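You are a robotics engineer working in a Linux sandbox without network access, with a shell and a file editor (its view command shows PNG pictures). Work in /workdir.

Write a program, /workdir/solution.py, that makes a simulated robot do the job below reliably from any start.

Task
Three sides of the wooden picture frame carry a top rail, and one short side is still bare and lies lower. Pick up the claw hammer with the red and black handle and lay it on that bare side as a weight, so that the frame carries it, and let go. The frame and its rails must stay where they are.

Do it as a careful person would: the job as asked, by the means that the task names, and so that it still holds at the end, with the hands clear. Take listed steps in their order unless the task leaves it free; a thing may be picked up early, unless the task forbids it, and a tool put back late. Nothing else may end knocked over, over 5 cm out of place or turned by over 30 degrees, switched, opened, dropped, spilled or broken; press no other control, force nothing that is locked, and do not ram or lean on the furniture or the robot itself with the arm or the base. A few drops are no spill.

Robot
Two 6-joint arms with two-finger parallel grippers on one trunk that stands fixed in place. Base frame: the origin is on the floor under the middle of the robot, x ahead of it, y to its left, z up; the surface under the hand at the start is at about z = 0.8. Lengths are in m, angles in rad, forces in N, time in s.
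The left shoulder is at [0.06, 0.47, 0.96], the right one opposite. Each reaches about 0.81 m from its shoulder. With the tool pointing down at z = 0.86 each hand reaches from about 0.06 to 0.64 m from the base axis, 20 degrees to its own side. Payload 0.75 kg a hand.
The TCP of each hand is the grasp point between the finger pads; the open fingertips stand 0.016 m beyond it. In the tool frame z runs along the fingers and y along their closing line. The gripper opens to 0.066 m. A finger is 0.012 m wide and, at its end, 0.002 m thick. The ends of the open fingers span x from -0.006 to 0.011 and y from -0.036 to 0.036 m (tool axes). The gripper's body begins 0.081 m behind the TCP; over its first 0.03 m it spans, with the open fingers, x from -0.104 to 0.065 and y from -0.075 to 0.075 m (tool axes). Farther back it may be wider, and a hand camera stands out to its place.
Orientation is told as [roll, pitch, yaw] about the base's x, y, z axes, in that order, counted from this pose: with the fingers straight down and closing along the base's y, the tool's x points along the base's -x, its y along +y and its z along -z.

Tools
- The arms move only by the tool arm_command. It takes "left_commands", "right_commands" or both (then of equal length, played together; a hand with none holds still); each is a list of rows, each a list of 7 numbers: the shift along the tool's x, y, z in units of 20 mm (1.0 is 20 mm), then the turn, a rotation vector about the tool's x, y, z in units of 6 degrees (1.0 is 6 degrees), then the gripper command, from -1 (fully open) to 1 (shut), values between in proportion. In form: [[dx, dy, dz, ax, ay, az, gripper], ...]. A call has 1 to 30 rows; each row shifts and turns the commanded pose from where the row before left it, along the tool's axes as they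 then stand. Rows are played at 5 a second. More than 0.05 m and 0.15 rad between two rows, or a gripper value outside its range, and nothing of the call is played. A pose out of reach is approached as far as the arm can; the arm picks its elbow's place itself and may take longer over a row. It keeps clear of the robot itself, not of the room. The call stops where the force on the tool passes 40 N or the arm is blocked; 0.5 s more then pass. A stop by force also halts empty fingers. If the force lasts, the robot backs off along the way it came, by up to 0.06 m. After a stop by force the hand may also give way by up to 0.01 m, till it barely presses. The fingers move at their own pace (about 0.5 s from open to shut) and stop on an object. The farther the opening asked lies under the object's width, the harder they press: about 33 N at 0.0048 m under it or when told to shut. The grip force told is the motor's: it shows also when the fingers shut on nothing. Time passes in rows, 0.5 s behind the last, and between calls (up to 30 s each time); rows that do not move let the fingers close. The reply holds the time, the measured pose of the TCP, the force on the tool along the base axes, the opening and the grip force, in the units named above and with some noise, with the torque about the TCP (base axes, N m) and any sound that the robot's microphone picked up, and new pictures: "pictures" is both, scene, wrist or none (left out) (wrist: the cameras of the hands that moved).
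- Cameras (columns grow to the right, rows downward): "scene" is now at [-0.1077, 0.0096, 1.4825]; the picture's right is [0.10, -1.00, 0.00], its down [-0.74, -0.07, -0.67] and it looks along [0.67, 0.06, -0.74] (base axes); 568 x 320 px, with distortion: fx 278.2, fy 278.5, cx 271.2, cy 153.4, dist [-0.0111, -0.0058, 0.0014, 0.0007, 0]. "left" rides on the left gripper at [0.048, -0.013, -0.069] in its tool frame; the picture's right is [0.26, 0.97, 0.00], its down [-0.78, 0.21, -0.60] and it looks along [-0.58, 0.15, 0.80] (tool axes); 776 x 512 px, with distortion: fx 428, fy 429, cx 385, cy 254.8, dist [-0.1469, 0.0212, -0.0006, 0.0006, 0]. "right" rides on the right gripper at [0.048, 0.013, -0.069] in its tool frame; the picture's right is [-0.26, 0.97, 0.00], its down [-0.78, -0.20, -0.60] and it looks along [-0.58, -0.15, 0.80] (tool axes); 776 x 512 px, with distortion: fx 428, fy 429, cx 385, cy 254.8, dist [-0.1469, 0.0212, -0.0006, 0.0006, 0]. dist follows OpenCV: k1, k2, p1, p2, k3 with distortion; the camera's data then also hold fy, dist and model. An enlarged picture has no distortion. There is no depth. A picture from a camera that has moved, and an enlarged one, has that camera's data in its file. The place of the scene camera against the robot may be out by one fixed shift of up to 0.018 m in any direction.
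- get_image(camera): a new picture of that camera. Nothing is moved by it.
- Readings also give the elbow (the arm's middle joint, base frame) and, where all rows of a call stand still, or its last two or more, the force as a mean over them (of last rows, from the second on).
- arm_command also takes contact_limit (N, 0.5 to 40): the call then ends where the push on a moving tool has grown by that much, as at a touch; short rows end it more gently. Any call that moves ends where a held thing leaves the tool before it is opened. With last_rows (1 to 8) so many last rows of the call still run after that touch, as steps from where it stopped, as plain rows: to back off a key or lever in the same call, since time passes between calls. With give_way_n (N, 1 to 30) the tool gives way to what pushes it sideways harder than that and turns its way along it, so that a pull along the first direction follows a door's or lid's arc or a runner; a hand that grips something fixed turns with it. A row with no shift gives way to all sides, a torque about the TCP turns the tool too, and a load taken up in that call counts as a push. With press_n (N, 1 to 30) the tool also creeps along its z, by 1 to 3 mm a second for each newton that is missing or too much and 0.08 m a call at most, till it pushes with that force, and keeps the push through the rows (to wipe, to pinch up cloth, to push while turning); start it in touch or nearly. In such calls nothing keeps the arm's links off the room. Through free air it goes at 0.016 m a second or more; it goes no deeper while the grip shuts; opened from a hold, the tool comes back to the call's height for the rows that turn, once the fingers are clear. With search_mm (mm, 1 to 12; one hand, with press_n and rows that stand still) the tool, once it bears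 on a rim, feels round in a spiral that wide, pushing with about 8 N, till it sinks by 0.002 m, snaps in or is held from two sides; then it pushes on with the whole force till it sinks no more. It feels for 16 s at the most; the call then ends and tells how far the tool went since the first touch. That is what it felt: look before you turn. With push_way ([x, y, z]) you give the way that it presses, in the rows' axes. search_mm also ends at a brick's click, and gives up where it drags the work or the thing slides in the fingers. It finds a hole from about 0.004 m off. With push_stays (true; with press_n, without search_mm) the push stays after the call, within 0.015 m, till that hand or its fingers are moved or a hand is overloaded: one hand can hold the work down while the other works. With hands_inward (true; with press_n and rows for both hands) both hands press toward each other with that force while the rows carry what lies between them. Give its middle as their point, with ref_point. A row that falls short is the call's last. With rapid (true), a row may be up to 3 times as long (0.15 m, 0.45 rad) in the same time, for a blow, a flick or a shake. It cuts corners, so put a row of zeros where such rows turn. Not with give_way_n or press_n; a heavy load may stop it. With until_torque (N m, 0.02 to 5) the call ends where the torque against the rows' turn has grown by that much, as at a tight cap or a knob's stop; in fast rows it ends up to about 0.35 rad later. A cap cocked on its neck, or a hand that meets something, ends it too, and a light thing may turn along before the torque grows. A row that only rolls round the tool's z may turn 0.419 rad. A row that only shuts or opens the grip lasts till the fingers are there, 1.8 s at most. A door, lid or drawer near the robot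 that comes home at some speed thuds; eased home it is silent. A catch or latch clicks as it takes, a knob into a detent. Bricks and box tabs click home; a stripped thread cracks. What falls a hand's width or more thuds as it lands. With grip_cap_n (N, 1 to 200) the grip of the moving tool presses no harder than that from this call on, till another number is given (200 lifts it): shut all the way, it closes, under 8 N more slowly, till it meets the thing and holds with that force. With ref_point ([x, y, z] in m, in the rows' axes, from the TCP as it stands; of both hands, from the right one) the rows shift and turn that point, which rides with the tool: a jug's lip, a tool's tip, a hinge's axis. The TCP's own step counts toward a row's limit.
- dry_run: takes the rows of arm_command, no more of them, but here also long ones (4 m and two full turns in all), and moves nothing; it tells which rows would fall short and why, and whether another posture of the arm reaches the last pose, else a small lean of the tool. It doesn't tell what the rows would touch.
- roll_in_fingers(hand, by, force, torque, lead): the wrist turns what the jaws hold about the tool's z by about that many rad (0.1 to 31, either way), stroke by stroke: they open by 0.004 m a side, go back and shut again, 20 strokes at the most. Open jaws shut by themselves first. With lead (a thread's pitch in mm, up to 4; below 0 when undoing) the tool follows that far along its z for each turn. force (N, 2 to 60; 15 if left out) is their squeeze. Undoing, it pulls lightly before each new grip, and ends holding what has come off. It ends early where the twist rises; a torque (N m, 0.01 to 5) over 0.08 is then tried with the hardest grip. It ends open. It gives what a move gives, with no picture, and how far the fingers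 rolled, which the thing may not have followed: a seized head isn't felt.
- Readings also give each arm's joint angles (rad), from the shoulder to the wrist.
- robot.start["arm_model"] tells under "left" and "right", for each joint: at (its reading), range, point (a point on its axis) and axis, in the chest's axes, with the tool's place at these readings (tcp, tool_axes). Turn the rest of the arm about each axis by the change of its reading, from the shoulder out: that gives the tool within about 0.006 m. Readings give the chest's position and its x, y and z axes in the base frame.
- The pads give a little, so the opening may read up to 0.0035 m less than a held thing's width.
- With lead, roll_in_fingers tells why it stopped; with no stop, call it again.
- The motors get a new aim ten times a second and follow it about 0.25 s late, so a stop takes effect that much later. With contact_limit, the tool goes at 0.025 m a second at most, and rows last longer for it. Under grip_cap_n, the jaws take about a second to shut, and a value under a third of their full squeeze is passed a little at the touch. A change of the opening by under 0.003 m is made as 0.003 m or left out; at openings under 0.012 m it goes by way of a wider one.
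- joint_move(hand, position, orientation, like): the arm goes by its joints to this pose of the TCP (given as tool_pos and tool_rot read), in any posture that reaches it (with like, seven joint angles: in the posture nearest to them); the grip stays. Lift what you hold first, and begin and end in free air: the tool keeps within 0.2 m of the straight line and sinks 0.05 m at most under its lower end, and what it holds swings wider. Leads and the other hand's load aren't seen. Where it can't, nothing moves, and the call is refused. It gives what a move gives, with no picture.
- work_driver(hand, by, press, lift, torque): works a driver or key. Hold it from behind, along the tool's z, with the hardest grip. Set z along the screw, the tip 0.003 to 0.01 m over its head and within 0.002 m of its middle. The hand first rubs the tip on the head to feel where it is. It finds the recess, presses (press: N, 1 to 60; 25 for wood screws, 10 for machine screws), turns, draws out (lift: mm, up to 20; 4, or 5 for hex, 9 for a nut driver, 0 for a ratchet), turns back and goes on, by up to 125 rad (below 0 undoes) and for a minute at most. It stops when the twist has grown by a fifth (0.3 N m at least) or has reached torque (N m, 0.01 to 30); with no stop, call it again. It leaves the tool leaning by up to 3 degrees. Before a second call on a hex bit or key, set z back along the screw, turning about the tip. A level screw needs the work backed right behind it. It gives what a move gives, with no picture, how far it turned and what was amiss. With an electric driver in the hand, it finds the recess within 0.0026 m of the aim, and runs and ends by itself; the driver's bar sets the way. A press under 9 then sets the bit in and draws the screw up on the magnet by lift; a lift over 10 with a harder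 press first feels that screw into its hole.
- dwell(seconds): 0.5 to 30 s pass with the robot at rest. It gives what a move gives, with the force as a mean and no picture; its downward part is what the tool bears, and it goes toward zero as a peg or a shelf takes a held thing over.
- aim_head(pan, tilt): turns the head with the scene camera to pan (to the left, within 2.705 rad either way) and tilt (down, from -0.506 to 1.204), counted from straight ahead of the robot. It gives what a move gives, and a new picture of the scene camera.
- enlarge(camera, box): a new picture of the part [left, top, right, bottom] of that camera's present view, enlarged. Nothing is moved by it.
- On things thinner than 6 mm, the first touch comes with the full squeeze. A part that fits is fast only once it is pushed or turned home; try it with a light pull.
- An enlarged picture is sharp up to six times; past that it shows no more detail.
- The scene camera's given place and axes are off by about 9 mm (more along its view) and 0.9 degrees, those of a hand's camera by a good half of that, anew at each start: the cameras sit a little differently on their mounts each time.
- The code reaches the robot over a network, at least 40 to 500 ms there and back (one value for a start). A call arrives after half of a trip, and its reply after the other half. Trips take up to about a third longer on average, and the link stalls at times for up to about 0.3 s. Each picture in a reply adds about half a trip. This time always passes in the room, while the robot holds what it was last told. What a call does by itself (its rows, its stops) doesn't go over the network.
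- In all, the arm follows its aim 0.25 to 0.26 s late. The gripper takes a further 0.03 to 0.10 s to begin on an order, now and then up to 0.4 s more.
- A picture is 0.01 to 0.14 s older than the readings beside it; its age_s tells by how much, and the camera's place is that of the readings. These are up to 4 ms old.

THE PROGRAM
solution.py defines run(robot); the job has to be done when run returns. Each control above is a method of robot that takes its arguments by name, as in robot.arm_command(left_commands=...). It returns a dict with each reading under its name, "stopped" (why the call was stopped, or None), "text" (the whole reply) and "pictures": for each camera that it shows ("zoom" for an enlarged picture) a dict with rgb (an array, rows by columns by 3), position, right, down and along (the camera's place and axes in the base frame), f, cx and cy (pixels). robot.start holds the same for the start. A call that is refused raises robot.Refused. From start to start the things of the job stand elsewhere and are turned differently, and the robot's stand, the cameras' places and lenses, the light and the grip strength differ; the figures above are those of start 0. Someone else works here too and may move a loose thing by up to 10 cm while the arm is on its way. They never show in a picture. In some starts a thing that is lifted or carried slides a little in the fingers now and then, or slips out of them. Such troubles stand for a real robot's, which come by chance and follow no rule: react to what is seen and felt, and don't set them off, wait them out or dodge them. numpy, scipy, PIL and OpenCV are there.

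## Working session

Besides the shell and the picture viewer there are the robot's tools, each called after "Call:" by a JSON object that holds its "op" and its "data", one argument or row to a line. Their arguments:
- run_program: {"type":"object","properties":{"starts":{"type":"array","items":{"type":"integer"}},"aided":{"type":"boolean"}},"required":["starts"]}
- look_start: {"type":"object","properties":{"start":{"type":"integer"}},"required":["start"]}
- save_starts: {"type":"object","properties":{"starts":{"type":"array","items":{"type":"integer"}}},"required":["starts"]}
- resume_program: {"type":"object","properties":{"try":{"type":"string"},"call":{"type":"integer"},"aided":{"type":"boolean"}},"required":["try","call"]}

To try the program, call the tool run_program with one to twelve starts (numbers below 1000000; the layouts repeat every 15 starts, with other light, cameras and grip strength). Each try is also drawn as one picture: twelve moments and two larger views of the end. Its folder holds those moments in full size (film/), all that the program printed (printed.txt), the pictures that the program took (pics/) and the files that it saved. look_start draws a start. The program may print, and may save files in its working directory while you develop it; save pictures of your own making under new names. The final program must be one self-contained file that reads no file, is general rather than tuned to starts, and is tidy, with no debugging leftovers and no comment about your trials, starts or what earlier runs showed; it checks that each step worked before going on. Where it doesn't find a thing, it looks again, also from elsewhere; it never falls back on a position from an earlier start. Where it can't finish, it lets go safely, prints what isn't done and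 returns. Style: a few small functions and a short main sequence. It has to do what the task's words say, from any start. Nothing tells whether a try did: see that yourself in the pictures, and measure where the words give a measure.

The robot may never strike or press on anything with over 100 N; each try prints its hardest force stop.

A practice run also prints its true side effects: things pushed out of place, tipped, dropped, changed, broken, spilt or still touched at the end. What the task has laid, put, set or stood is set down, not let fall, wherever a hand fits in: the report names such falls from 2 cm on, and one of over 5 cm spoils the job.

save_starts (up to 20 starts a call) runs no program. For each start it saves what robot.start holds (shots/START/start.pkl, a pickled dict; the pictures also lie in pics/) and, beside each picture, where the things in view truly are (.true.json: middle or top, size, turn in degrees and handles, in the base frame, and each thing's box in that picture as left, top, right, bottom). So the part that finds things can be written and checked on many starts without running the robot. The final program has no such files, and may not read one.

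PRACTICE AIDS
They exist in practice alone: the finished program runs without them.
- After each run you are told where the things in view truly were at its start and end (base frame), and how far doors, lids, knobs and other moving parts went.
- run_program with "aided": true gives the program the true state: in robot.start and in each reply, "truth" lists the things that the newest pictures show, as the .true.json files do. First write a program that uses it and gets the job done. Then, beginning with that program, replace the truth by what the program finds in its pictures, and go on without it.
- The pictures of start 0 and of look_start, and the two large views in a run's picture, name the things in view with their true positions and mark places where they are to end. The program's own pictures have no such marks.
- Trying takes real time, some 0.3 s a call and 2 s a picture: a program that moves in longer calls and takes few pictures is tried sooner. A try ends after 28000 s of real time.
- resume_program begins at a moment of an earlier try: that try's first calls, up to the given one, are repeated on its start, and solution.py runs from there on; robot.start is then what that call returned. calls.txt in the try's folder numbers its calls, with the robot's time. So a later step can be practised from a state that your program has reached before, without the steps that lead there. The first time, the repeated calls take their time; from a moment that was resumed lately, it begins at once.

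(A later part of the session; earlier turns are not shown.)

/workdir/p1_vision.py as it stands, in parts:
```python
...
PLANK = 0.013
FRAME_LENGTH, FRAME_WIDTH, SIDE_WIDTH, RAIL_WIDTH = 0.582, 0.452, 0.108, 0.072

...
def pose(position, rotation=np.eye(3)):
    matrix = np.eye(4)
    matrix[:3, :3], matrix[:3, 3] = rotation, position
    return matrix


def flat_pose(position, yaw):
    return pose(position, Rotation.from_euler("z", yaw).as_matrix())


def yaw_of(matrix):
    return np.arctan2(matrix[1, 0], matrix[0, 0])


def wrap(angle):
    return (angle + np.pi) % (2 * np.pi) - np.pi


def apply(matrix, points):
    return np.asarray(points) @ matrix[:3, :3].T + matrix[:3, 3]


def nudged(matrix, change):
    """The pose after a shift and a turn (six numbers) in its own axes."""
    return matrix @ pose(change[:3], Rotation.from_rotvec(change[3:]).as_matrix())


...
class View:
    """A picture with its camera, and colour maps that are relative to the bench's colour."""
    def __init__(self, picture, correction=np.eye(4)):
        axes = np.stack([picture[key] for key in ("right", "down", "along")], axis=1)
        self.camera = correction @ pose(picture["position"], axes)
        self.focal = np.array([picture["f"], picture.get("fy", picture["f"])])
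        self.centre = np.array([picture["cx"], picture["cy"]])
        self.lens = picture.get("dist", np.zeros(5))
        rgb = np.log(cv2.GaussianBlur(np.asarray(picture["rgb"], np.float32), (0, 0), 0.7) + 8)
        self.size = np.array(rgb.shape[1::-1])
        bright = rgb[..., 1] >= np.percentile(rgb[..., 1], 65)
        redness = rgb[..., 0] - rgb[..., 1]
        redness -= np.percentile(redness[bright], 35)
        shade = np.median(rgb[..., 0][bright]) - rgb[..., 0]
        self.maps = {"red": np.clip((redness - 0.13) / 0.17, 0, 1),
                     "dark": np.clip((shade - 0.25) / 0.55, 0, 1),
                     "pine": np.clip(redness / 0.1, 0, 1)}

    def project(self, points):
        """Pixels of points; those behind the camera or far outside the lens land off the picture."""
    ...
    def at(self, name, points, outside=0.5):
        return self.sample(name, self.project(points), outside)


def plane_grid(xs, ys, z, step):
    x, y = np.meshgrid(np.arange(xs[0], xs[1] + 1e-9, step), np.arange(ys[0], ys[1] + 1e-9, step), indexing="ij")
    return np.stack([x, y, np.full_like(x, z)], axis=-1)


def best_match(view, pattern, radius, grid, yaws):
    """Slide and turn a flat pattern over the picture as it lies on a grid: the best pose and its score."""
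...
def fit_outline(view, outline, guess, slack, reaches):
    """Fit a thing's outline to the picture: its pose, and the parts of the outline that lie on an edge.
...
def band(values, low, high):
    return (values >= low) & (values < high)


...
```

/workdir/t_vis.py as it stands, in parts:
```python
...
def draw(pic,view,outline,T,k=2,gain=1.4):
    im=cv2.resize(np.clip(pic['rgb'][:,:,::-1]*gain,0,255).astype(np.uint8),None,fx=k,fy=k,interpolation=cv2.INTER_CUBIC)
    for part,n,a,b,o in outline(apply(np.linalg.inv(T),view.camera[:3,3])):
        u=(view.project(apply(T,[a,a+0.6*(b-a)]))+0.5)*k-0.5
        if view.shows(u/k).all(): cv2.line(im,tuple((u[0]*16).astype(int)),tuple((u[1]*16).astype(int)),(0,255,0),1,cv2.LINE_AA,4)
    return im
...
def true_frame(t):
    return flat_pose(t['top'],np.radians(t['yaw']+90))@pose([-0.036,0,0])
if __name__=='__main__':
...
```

```bash
cd /workdir && sed -i 's/pose(\[-0.036,0,0\])/pose([-0.040,0,0])/' t_vis.py && sed -i 's/0.582, 0.452, 0.108, 0.072/0.582, 0.452, 0.107, 0.072/' p1_vision.py && cat > t_wf.py <<'E'
exec(open('t_vis.py').read().split("if __name__")[0])
import json,glob
ims=[]
for i in range(20):
    s=pickle.load(open(f'shots/{i}/start.pkl','rb'))
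    T={t['name']:t for t in json.load(open(glob.glob(f'shots/{i}/pics/*scene*.true.json')[0]))['things']}
    TF=true_frame(T['frame front side'])
    p=s['pictures']['left']; v=View(p)
    mid=(TF@pose([FRAME_LENGTH/2,0,0]))[:3,3]
    F,sf=best_match(v,frame_pattern,0.41,plane_grid((0.1,1.0),(-0.3,0.8),0.813,0.008),np.radians(np.arange(-12,12,2)))
    F=F@pose([-FRAME_LENGTH/2,0,0])
    F2,parts=fit_outline(v,frame_outline,F,np.array([.03,.03,.03,.1,.1,.1]),(0.04,0.02,0.01,0.005,0.004))
    eye=v.camera[:3,3]; e=apply(TF@np.linalg.inv(F2),eye)-eye
    print(i,'%.2f'%sf,len(parts),{k:parts.count(k) for k in set(parts)},'eye err',e*1000,'rot',np.degrees(Rotation.from_matrix((TF@np.linalg.inv(F2))[:3,:3]).as_rotvec()))
    if i<6: ims.append(draw(p,v,frame_outline,F2,0.7,1.2))
cv2.imwrite('tmp/a.png',np.vstack([np.hstack(ims[:3]),np.hstack(ims[3:])]))
E
python3 t_wf.py
```

```text
0 0.31 34 {np.str_('near'): 9, np.str_('right'): 9, np.str_('left'): 5, np.str_('far'): 9, np.str_('front'): 2} eye err [ 0.3  1.5 -9.5] rot [ 4.2 -2.4 -0.3]
1 0.32 31 {np.str_('right'): 9, np.str_('left'): 4, np.str_('near'): 9, np.str_('far'): 9} eye err [4.5 7.6 3.2] rot [ 2.4  1.5 -0.9]
2 0.50 38 {np.str_('near'): 5, np.str_('right'): 9, np.str_('left'): 6, np.str_('far'): 9, np.str_('front'): 9} eye err [-0.5 -1.9  3.6] rot [-1.5  1.4  0.9]
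3 0.41 29 {np.str_('right'): 8, np.str_('left'): 7, np.str_('near'): 5, np.str_('far'): 9} eye err [-1.7  8.  -5.7] rot [ 0.4 -1.5 -3.7]
4 0.31 31 {np.str_('right'): 9, np.str_('left'): 4, np.str_('near'): 9, np.str_('far'): 9} eye err [-0.9  7.8 -3.1] rot [ 2.4 -0.1 -1.3]
5 0.42 31 {np.str_('near'): 8, np.str_('right'): 9, np.str_('left'): 3, np.str_('far'): 9, np.str_('front'): 2} eye err [-5.8  6.3 -1.7] rot [-0.7  1.2 -1.1]
6 0.31 28 {np.str_('right'): 8, np.str_('left'): 6, np.str_('near'): 5, np.str_('far'): 9} eye err [-3.8 -4.2 -1.7] rot [ 2.1 -2.3  1.7]
7 0.42 38 {np.str_('near'): 9, np.str_('right'): 9, np.str_('left'): 5, np.str_('far'): 9, np.str_('front'): 6} eye err [ 1.3  8.3 -0.2] rot [ 0.3  4.6 -0.4]
8 0.48 37 {np.str_('near'): 9, np.str_('right'): 9, np.str_('left'): 5, np.str_('far'): 9, np.str_('front'): 5} eye err [-9.1  0.5 -0.5] rot [-2.2  0.2 -0.1]
9 0.49 36 {np.str_('near'): 4, np.str_('right'): 9, np.str_('left'): 5, np.str_('far'): 9, np.str_('front'): 9} eye err [-12.7  -5.7   9.9] rot [-4.2  1.6  1.5]
10 0.46 39 {np.str_('near'): 9, np.str_('right'): 9, np.str_('left'): 9, np.str_('far'): 9, np.str_('front'): 3} eye err [-8.7  1.1  5.3] rot [-3.2  1.5  0.8]
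11 0.45 35 {np.str_('near'): 9, np.str_('right'): 9, np.str_('left'): 7, np.str_('far'): 9, np.str_('front'): 1} eye err [0.6 2.2 2.2] rot [-1.6  1.7  0.2]
12 0.32 26 {np.str_('right'): 6, np.str_('left'): 9, np.str_('near'): 2, np.str_('far'): 9} eye err [ 3.4 -2.1 -6.7] rot [ 2.7 -2.8 -1.6]
13 0.36 33 {np.str_('right'): 9, np.str_('left'): 6, np.str_('near'): 9, np.str_('far'): 9} eye err [ 1.9  6.4 -0.8] rot [ 1.2  0.6 -5.6]
14 0.37 28 {np.str_('right'): 6, np.str_('left'): 9, np.str_('near'): 4, np.str_('far'): 9} eye err [-4.5  9.9  1.3] rot [ 1.4  0.4 -0.2]
15 0.34 34 {np.str_('right'): 8, np.str_('left'): 8, np.str_('near'): 9, np.str_('far'): 9} eye err [  4.6  -4.1 -10.1] rot [ 4.2 -1.2 -0.6]
16 0.37 30 {np.str_('right'): 9, np.str_('left'): 3, np.str_('near'): 9, np.str_('far'): 9} eye err [ 7.  11.9  3. ] rot [ 2.1  1.4 -1. ]
17 0.45 34 {np.str_('near'): 9, np.str_('right'): 9, np.str_('left'): 4, np.str_('far'): 9, np.str_('front'): 3} eye err [-8.  -1.4  7.3] rot [-2.4  2.   1.1]
18 0.36 22 {np.str_('right'): 5, np.str_('left'): 8, np.str_('far'): 9} eye err [-6.2  7.4 -2.1] rot [ 1.1 -0.9 -4.3]
19 0.32 31 {np.str_('right'): 9, np.str_('left'): 4, np.str_('near'): 9, np.str_('far'): 9} eye err [-4.4  7.3  0.5] rot [ 2.8 -0.6 -1.8]
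```

View /workdir/tmp/a.png

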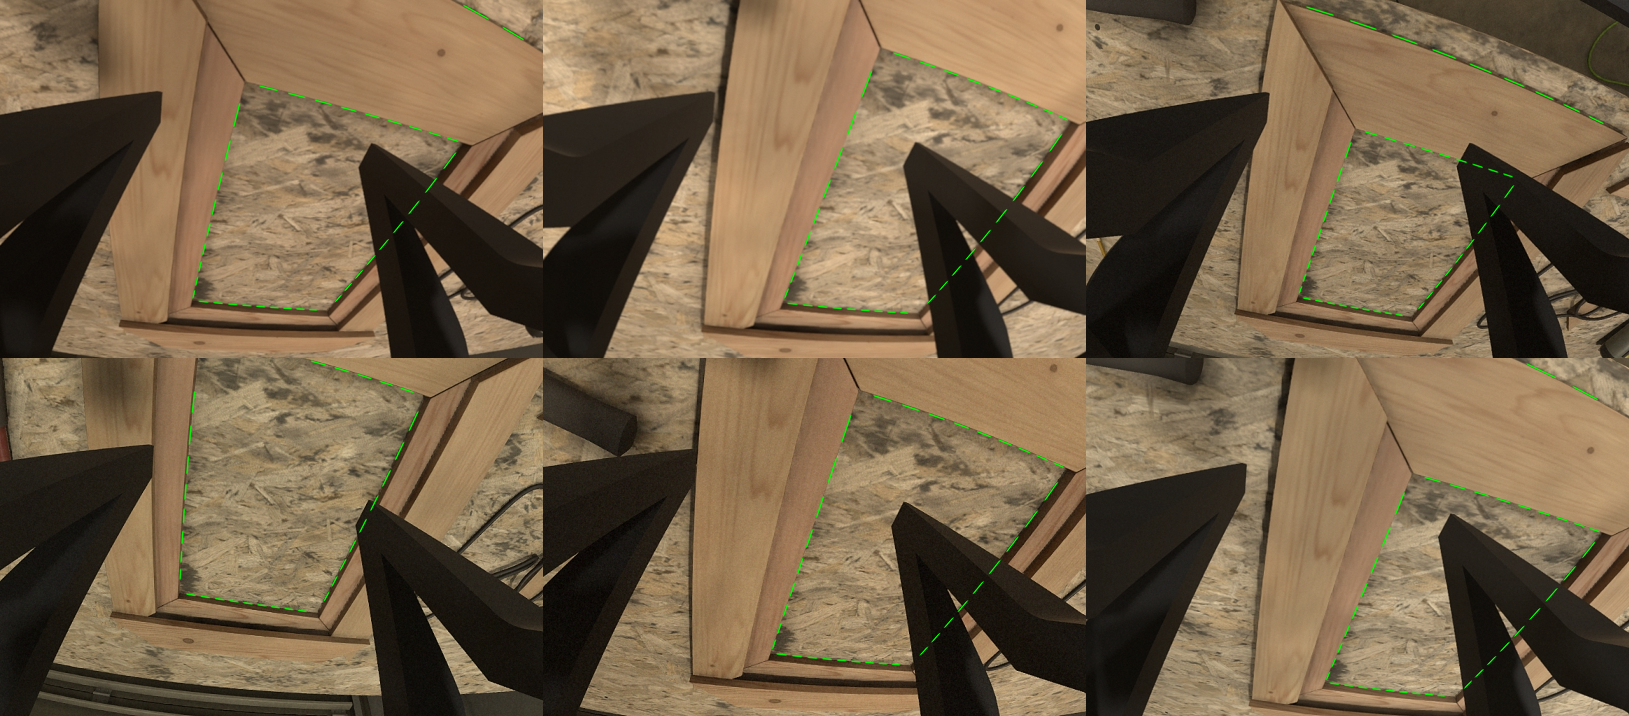

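```bash
cd /workdir && python3 - <<'E'
import re
s=open('p1_vision.py').read()
s=s.replace('''        shade = np.median(rgb[..., 0][bright]) - rgb[..., 0]
''','''        wood = 0.5 * rgb[..., 0] + 1.5 * (rgb[..., 0] - rgb[..., 2])
''').replace('''"dark": np.clip((shade - 0.25) / 0.55, 0, 1),''','''"dark": np.clip((np.median(wood[bright]) - wood - 0.2) / 0.45, 0, 1),''')
s=s.replace('''"pine": np.clip(redness / 0.1, 0, 1)}''','''"pine": np.clip(redness / 0.1, 0, 1),
                     "light": rgb[..., 1]}''')
open('p1_vision.py','w').write(s)
E
cat > t_bare.py <<'E'
exec(open('t_cal2.py').read().split("\nif __name__=='__main__':\n  for")[0])
np.set_printoptions(precision=2)
ims=[]
for i in (0,1,2,3,4,6,7,9,10,11,12,13):
    L=pickle.load(open(f'runs/005_start{i}/log.pkl','rb'))
    v=View(L['scene'])
    F,sf=best_match(v,frame_pattern,0.41,plane_grid((0.1,1.0),(-0.8,0.8),0.813,0.008),np.radians(np.arange(-90,90,3)))
    F=F@pose([-FRAME_LENGTH/2,0,0]); z=View(L['frame'])
    F2,parts=fit_outline(z,frame_outline,F,np.array([.02,.02,.02,.02,.02,.05]),(0.03,0.015,0.008,0.005))
    out=[]
    for G in (F2,F2@flat_pose([FRAME_LENGTH,0,0],np.pi)):
        pr=z.at('light',apply(G,plane_grid((0.015,0.09),(-0.1,0.1),0,0.002)))
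        out.append(np.ptp(np.median(pr,axis=1)))
    print(i,np.array(out))
    if i in (1,7): ims.append(np.hstack([L['frame']['rgb'][:300,:,::-1],cv2.cvtColor((View(L['hammer']).maps['dark'][:300]*255).astype(np.uint8),cv2.COLOR_GRAY2BGR),cv2.cvtColor((v.maps['dark'][:300]*255).astype(np.uint8),cv2.COLOR_GRAY2BGR)]))
print(L['frame']['along'],L['scene']['along'])
cv2.imwrite('tmp/b.png',np.vstack(ims))
E
python3 t_bare.py; python3 t_cal2.py
```

```text
0 [0.07 1.12]
1 [0.07 1.07]
2 [0.07 0.6 ]
3 [0.07 1.15]
4 [0.07 1.05]
6 [0.08 0.96]
7 [0.07 1.12]
9 [0.06 0.55]
10 [0.07 0.86]
11 [0.06 0.98]
12 [0.08 1.2 ]
13 [0.07 1.22]
[ 0.62 -0.   -0.78] [ 0.62 -0.   -0.78]
0 44 C [-0.  1.] dz 4 H in F err [-0.7 -0.9]  front -0.3 near -0.5 far -0.2 left -0.0 right -0.2
        shaft [0.9 0.3 0.3] grip [0.2 1.3 0.4] collar 0.4 neck -0.4 butt -3.8
1 44 C [ 0.9 -0.2] dz 11 H in F err [-0.5 -2.8]  front -0.1 near -0.1 far -0.2 left 0.1 right -0.0
        shaft [0.8 0.3 0.2] grip [0.9 1.3 0.7] collar -0.1 neck 0.3 butt 1.0
3 44 C [-0.3  0. ] dz -4 H in F err [-0.2 -1. ]  front -0.0 near -0.3 far -0.1 left -0.0 right 0.0
        shaft [ 0.1 -0.1  0.8] grip [ 0.1  0.4 -0.1] collar -0.3 neck -1.9 butt -1.4
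6 44 C [-0.1  1.2] dz 8 H in F err [-0.1 -1.3]  front -0.1 near -0.4 far -0.3 left 0.1 right 0.0
        shaft [0.4 0.  0.3] grip [0.3 0.2 0.4] collar 0.1 neck -0.7 butt -0.1
7 43 C [-0.6  0.3] dz 10 H in F err [-1.9 -1.9]  front -0.4 near -0.8 far -0.2 left 0.1 right -0.1
        shaft [0.8 0.1 0.5] grip [nan nan nan] collar -0.1 neck -0.2 butt 0.2
10 45 C [0.3 0.8] dz -2 H in F err [-0.  -0.9]  front -0.1 near -0.4 far -0.1 left 0.3 right -0.0
        shaft [ 0.1 -0.2  1. ] grip [0.2 0.3 0. ] collar -0.0 neck -2.8 butt -1.9
11 45 C [-0.4  0.2] dz 12 H in F err [0.5 0.3]  front -0.2 near -0.5 far -0.2 left -0.0 right -0.1
        shaft [ 0.2 -0.2  0.9] grip [0.4 0.7 0.3] collar 0.5 neck -3.0 butt -0.8
12 44 C [0.5 0. ] dz -2 H in F err [ 0.6 -0.6]  front -0.1 near -0.2 far 0.0 left 0.1 right 0.1
        shaft [0.3 0.  1. ] grip [ 0.1  1.  -0.3] collar 0.0 neck -0.8 butt -1.5
look0 37 [ 3.5 -4.9 -2.9] [-0.  -0.1 -3.3]  shaft [ 0.3 -0.1 -0.3] grip [-0.2  0.1 -0.1] collar 2.3 neck 0.0 butt -0.1
look1 35 [ 1.8 -5.6  1.5] [-0.  -0.8 -3.9]  shaft [ 0.2 -0.2  nan] grip [-0.2  0.4  0.1] collar 0.3 neck nan butt -0.2
look2 35 [-3.3 -2.3 -1.1] [-0.   0.6 -3.6]  shaft [ 0.3 -0.1  nan] grip [-0.5  0.4  0.4] collar 0.6 neck nan butt -0.2
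pre 37 [ 4.1  0.4 -2.1] [-0.   1.1 -3.7]  shaft [ 0.1 -0.2  0.1] grip [0.4 0.3 0.6] collar 8.3 neck 0.0 butt -2.9
lift0.07 34 [ 4.4 -2.9 -0.1] [-0.   0.4 -4.5]  shaft [ 0.8 -0.2 -0.9] grip [-0.5  0.1  0.8] collar 8.5 neck 0.1 butt -1.0
over 29 [ 7.9 -2.4 -2.2] [-0.   0.4 -2.5]  shaft [ 0.6  0.2 -0.4] grip [ nan  nan -0.2] collar -0.9 neck -0.1 butt nan/workdir/t_cal2.py:14: RuntimeWarning: All-NaN slice encountered
  else: o+=f' {k} {np.nanmedian(x):.1f}'
```

View /workdir/tmp/b.png

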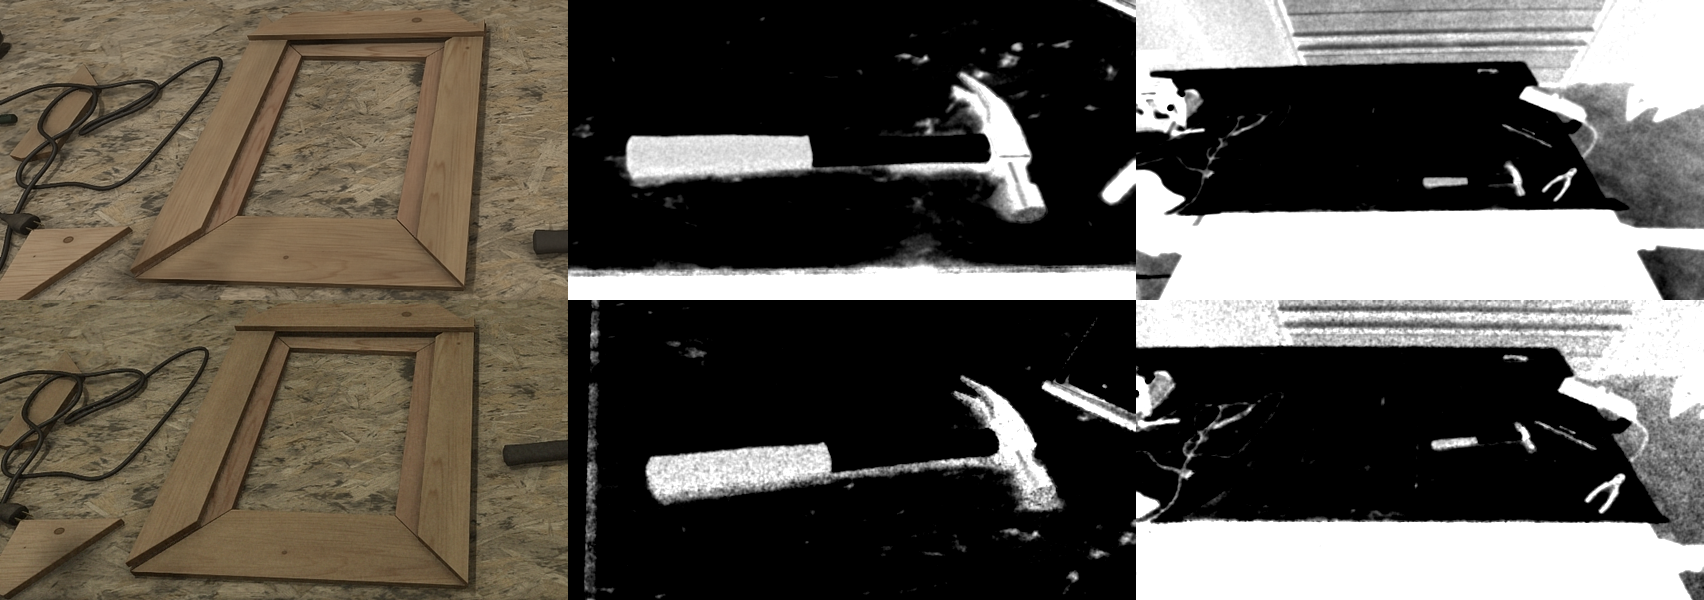

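```bash
cd /workdir && python3 - <<'E'
import json,glob
for i in (2,7,8,9,11,13,14):
    T={t['name']:t for t in json.load(open(glob.glob(f'shots/{i}/pics/*scene*.true.json')[0]))['things']}
    print(i,T['frame front side']['top'],{k:(T[k].get('centre'),T[k].get('size'),T[k].get('yaw')) for k in ('sheet sander','pliers') if k in T})
E
cat > p2_world.py <<'E'


# ---------------------------------------------------------------- where things lie

def ground(frame, points):
    """The height of bench, frame or rail under points."""
    across, along, _ = apply(np.linalg.inv(frame), points).T
    depth = np.minimum(FRAME_WIDTH / 2 - abs(along), np.minimum(across, FRAME_LENGTH - across))
    return BENCH_Z + PLANK * band(depth, 0, SIDE_WIDTH) + PLANK * (band(depth, 0, RAIL_WIDTH) & (depth < across))


def at_rest(hammer, frame):
    """The hammer's pose with the height and slope at which it rests on what lies under it."""
    level = flat_pose(hammer[:3, 3], yaw_of(hammer))
    xs = np.linspace(BUTT, CROWN, 34)
    zs = ground(frame, apply(level, np.outer(xs, [1, 0, 0])))
    zs += np.where(band(xs, COLLAR, NECK), SHAFT[1, 2], AXIS_HEIGHT)
    back, front = (pair.ravel() for pair in np.meshgrid(np.flatnonzero(xs < 0), np.flatnonzero(xs > 0)))
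    slopes = (zs[front] - zs[back]) / (xs[front] - xs[back])
    heights = zs[back] - slopes * xs[back]
    level[2, 3] = heights.max()
    return nudged(level, [0, 0, 0, 0, -slopes[heights.argmax()], 0])


def lies_well(hammer, frame, margin):
    """Whether the hammer is on the bare side, with at least this margin to the rails."""
    local = np.linalg.inv(frame) @ hammer
    across, along, _ = apply(local, EXTREMES).T
    side = FRAME_WIDTH / 2 - abs(along)
    clear = np.maximum(side - RAIL_WIDTH, (side - across) / np.sqrt(2)).min()
    head, middle = apply(local, [[NECK, 0, 0], MIDDLE])[:, 0]
    return clear > margin and 0.025 < head < SIDE_WIDTH - 0.025 and 0.012 + margin < middle < RAIL_WIDTH


def places_on(frame):
    """The two ways to lie between the rails: aslant, since their mitres leave most room at the outer edge."""
    return [frame @ flat_pose([0.06, side * (FRAME_WIDTH / 2 - RAIL_WIDTH - 0.013), AXIS_HEIGHT],
                              side * np.radians(80)) @ pose([-CROWN, 0, 0]) for side in (1, -1)]


def places_beside(frame):
    """Places on the bench next to the frame, where one arm can leave the hammer for the other."""
    return [frame @ flat_pose([across, -side * (FRAME_WIDTH / 2 + CROWN + 0.025), AXIS_HEIGHT - PLANK], side * np.pi / 2)
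            for side in (1, -1) for across in (0.06, 0.11, 0.16)]


# ---------------------------------------------------------------- finding things

class Mishap(Exception):
    """A step didn't work; the job goes on from a fresh look."""


def fit_hammer(view, guess, slack, reaches):
    fitted, parts = fit_outline(view, hammer_outline, guess, np.array(slack), reaches)
    if parts.count("shaft") + parts.count("grip") >= 12 and sum(map(parts.count, ("collar", "neck", "butt"))) >= 2:
        return fitted
    return None


def search_hammer(view, around, radius, yaws):
    """The best match for the hammer within a square about a point, or None."""
    x, y, z = around
    grid = plane_grid((x - radius - 0.3, x + radius + 0.3), (y - radius - 0.3, y + radius + 0.3), z, 0.005)
    hammer, score = best_match(view, hammer_pattern, 0.27, grid, yaws)
    return hammer if score > 0.6 else None


def fit_frame(view, guess, slack):
    fitted, parts = fit_outline(view, frame_outline, guess, np.array(slack), (0.035, 0.018, 0.008, 0.005))
    return fitted if len(parts) >= 20 and len(set(parts)) >= 3 else None


def search_frame(view, yaws):
    grid = plane_grid((0.1, 1.0), (-0.8, 0.8), BENCH_Z + PLANK, 0.008)
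    middle, score = best_match(view, frame_pattern, 0.41, grid, yaws)
    return middle @ pose([-FRAME_LENGTH / 2, 0, 0]) if score > 0.2 else None


def streakiness(view, frame):
    """How much the brightness changes across a short side: a rail's edge shows as a dark line."""
    light = view.at("light", apply(frame, plane_grid((0.015, 0.09), (-0.1, 0.1), 0, 0.002)))
    return np.ptp(np.median(light, axis=1))


class Head:
    """The scene camera, and where it last saw the frame and the hammer."""

    def __init__(self, robot):
        self.robot, self.correction = robot, np.eye(4)
        self.view = self.frame = self.hammer = None

    def zoom(self, points):
        pixels = self.view.project(points)
        box = np.clip([pixels.min(0) - 20, pixels.max(0) + 20], [[0, 0], [40, 40]], [self.view.size - 40, self.view.size])
        reply = self.robot.enlarge(camera="scene", box=[int(edge) for edge in box.ravel()])
        return View(reply["pictures"]["zoom"], self.correction)

    def correct(self, change):
        self.correction, self.view.camera = change @ self.correction, change @ self.view.camera
        self.frame, self.hammer = change @ self.frame, None if self.hammer is None else change @ self.hammer

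    def find_frame(self):
        """Find the frame. The first sight tells its bare side, and levels the camera by it."""
        first = self.frame is None
        yaws = np.radians(np.arange(-90, 90, 3)) if first else yaw_of(self.frame) + np.radians(np.arange(-30, 31, 3))
        frame = search_frame(self.view, yaws)
        if frame is None:
            return False
        close = self.zoom(apply(frame, FRAME_CORNERS))
        frame = fit_frame(close, frame, [0.02] * 5 + [0.05] if first else [0.02, 0.02, FIXED, FIXED, FIXED, 0.05])
        if frame is None:
            return False
        self.frame = frame
        if first:
            self.frame = min(frame, frame @ flat_pose([FRAME_LENGTH, 0, 0], np.pi), key=lambda end: streakiness(close, end))
            eye = close.camera[:3, 3]
            self.correct(pose(eye, Rotation.align_vectors([UP], [frame[:3, 2]])[0].as_matrix()) @ pose(-eye))
            self.correct(pose(UP * (BENCH_Z + PLANK - self.frame[2, 3])))
        return True

    def find_hammer(self):
        hammer = search_hammer(self.view, [0.4, 0, BENCH_Z + AXIS_HEIGHT], 0.45, np.radians(np.arange(0, 360, 4)))
        close = None if hammer is None else self.zoom(apply(hammer, EXTREMES))
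        for reaches in ((0.02, 0.01), (0.01, 0.005), (0.005, 0.004)):
            if hammer is None:
                return False
            hammer = fit_hammer(close, at_rest(hammer, self.frame), FLAT_SLACK, reaches)
        self.hammer = hammer
        return hammer is not None

    def survey(self):
        for pan, tilt in HEAD_POSES:
            self.view = View(self.robot.aim_head(pan=pan, tilt=tilt)["pictures"]["scene"], self.correction)
            if self.find_frame() and self.find_hammer():
                return
        raise Mishap("the frame or the hammer isn't in sight")

    def track(self, guess):
        """The hammer in a hand, at the height and slope of the guess; None where the arm hides it."""
        close = self.zoom(apply(guess, EXTREMES))
        hammer = fit_hammer(close, guess, FLAT_SLACK, (0.025, 0.012, 0.006, 0.004))
        return hammer

    def clutter(self, points):
        """The share of points that have some other thing than the hammer on the bench under them."""
        below = points * [1, 1, 0] + UP * BENCH_Z
        x, y, _ = apply(np.linalg.inv(self.hammer), below).T
        own = band(x, BUTT - 0.02, CROWN + 0.02) & (abs(y) < np.where(x > 0, HEAD_SPAN + 0.02, 0.04))
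        taken = np.maximum(self.view.at("dark", below), self.view.at("red", below)) > 0.7
        return np.mean(taken & ~own & (below[:, 0] > BODY_FRONT))
E
cat > p3_arm.py <<'E'


# ---------------------------------------------------------------- arms

class Arm:
    """One arm. Moves start from the measured pose, so each one also makes up for the soft joints' lag."""

    def __init__(self, robot, side):
        self.robot, self.side, self.grip = robot, side, OPEN
        self.shoulder = np.add(robot.start["chest position"], robot.start["arm_model"][side]["point"][1])
        self.read(robot.start)

    def read(self, reply):
        turn = Rotation.from_euler("xyz", reply[self.side + "_tool_rot"]).as_matrix()
        self.tool = pose(reply[self.side + "_tool_pos"], turn @ DOWN)
        self.width = reply[self.side + "_width"]

    def view(self):
        return View(self.robot.get_image(camera=self.side)["pictures"][self.side])

    def wrist(self, tool):
        """The wrist from the shoulder, the arm's azimuth, and the hand's twist against it."""
        wrist = apply(tool, [0, 0, -HAND]) - self.shoulder
        azimuth = np.arctan2(wrist[1], wrist[0])
        return wrist, azimuth, wrap(yaw_of(tool) + np.pi - azimuth)

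    def strain(self, tool):
        """The arm's stretch in a pose, with a surcharge where its wrist is near a limit or straight."""
        wrist, azimuth, twist = self.wrist(tool)
        stretch = np.linalg.norm(wrist)
        slope = np.arcsin(wrist[2] / stretch) - np.arccos(min(1, stretch / FULL_STRETCH))
        forearm = [np.cos(slope) * np.cos(azimuth), np.cos(slope) * np.sin(azimuth), np.sin(slope)]
        bend = np.arccos(np.clip(tool[:3, 2] @ forearm, -1, 1))
        return max(stretch, 0.45) + max(0, abs(twist) - 2.7) + max(0, 0.4 - bend) + max(0, 0.18 - stretch)

    def path(self, start, goal, stride, pivot=np.zeros(3)):
        """Poses up to the goal: a point of the tool goes straight, and the hand turns the way the wrist can."""
        turn = sum(self.wrist(goal)[1:]) - sum(self.wrist(start)[1:])
        rest = Rotation.from_matrix((np.linalg.inv(flat_pose([0, 0, 0], turn) @ start) @ goal)[:3, :3]).as_rotvec()
        a, b = apply(start, pivot), apply(goal, pivot)
        count = 1 + int(max(np.linalg.norm(b - a), 0.25 * (abs(turn) + np.linalg.norm(rest))) / stride)
        return [flat_pose(a + t * (b - a), t * turn) @ nudged(pose([0, 0, 0], start[:3, :3]), [0, 0, 0, *t * rest])
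                @ pose(-pivot) for t in np.arange(1, count + 1) / count]

    def play(self, steps, **options):
        """Play relative steps, and tell why they were stopped, if they were."""
        rows = [[*map(float, step[:3, 3] / 0.02),
                 *map(float, Rotation.from_matrix(step[:3, :3]).as_rotvec() / np.radians(6)), self.grip] for step in steps]
        for first in range(0, len(rows), 30):
            reply = self.robot.arm_command(**{self.side + "_commands": rows[first:first + 30]}, **options)
            self.read(reply)
            if reply["stopped"]:
                return reply["stopped"]
        return None

    def steps(self, goal, stride):
        poses = [self.tool, *self.path(self.tool, goal, stride)]
        return [np.linalg.inv(a) @ b for a, b in zip(poses, poses[1:])]

    def move(self, goal, stride=0.012):
        stopped = self.play(self.steps(goal, stride) + [np.eye(4)])
        if self.grip == SHUT and self.width < SHAFT_WIDTHS[0]:
            raise Mishap("the hammer slipped out of the fingers")
        if stopped:
            raise Mishap(f"the {self.side} arm was {stopped}")

    def reach(self, goal, tolerance, stride=0.012):
        for _ in range(6):
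            self.move(goal, stride)
            if gap(self.tool, goal) < tolerance:
                break

    def touch_down(self, depth):
        """Sink until the hand or its load bears on something, and tell whether it did."""
        return self.play(self.steps(lifted(self.tool, -depth), 0.003), contact_limit=TOUCH_FORCE) is not None

    def set_grip(self, value):
        """Work the fingers over a few rows, so that they neither knock nor flick what lies between them."""
        self.grip = value
        self.play([np.eye(4)] * 4)

    def park(self):
        goal = pose(self.shoulder * [1, 1.17, 1] + [0.22, 0, 0.16], DOWN)
        if gap(self.tool, goal) > 0.05:
            self.move(goal, 0.03)
E
```

```text
2 [0.321, 0.166, 0.813] {'sheet sander': ([0.575, -0.62, 0.883], [0.275, 0.112, 0.166], 52.0), 'pliers': ([0.334, -0.62, 0.808], [0.173, 0.04, 0.016], -52.0)}
7 [0.271, 0.216, 0.813] {'sheet sander': ([0.525, -0.57, 0.883], [0.275, 0.112, 0.166], 52.0), 'pliers': ([0.285, -0.57, 0.808], [0.173, 0.04, 0.016], -52.0)}
8 [0.271, 0.216, 0.813] {'sheet sander': ([0.525, -0.57, 0.883], [0.275, 0.112, 0.166], 52.0), 'pliers': ([0.284, -0.57, 0.808], [0.173, 0.04, 0.016], -52.0)}
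9 [0.321, 0.166, 0.813] {'sheet sander': ([0.575, -0.62, 0.883], [0.275, 0.112, 0.166], 52.0), 'pliers': ([0.334, -0.62, 0.808], [0.173, 0.04, 0.016], -52.0)}
11 [0.271, 0.216, 0.813] {'sheet sander': ([0.525, -0.57, 0.883], [0.275, 0.112, 0.166], 52.0), 'pliers': ([0.284, -0.57, 0.808], [0.173, 0.04, 0.016], -52.0)}
13 [0.271, 0.166, 0.813] {'sheet sander': ([0.525, -0.62, 0.883], [0.275, 0.112, 0.166], 52.0), 'pliers': ([0.285, -0.62, 0.808], [0.173, 0.04, 0.016], -52.0)}
14 [0.271, 0.216, 0.813] {'sheet sander': ([0.525, -0.57, 0.883], [0.275, 0.112, 0.166], 52.0), 'pliers': ([0.284, -0.57, 0.808], [0.173, 0.04, 0.016], -52.0)}
```

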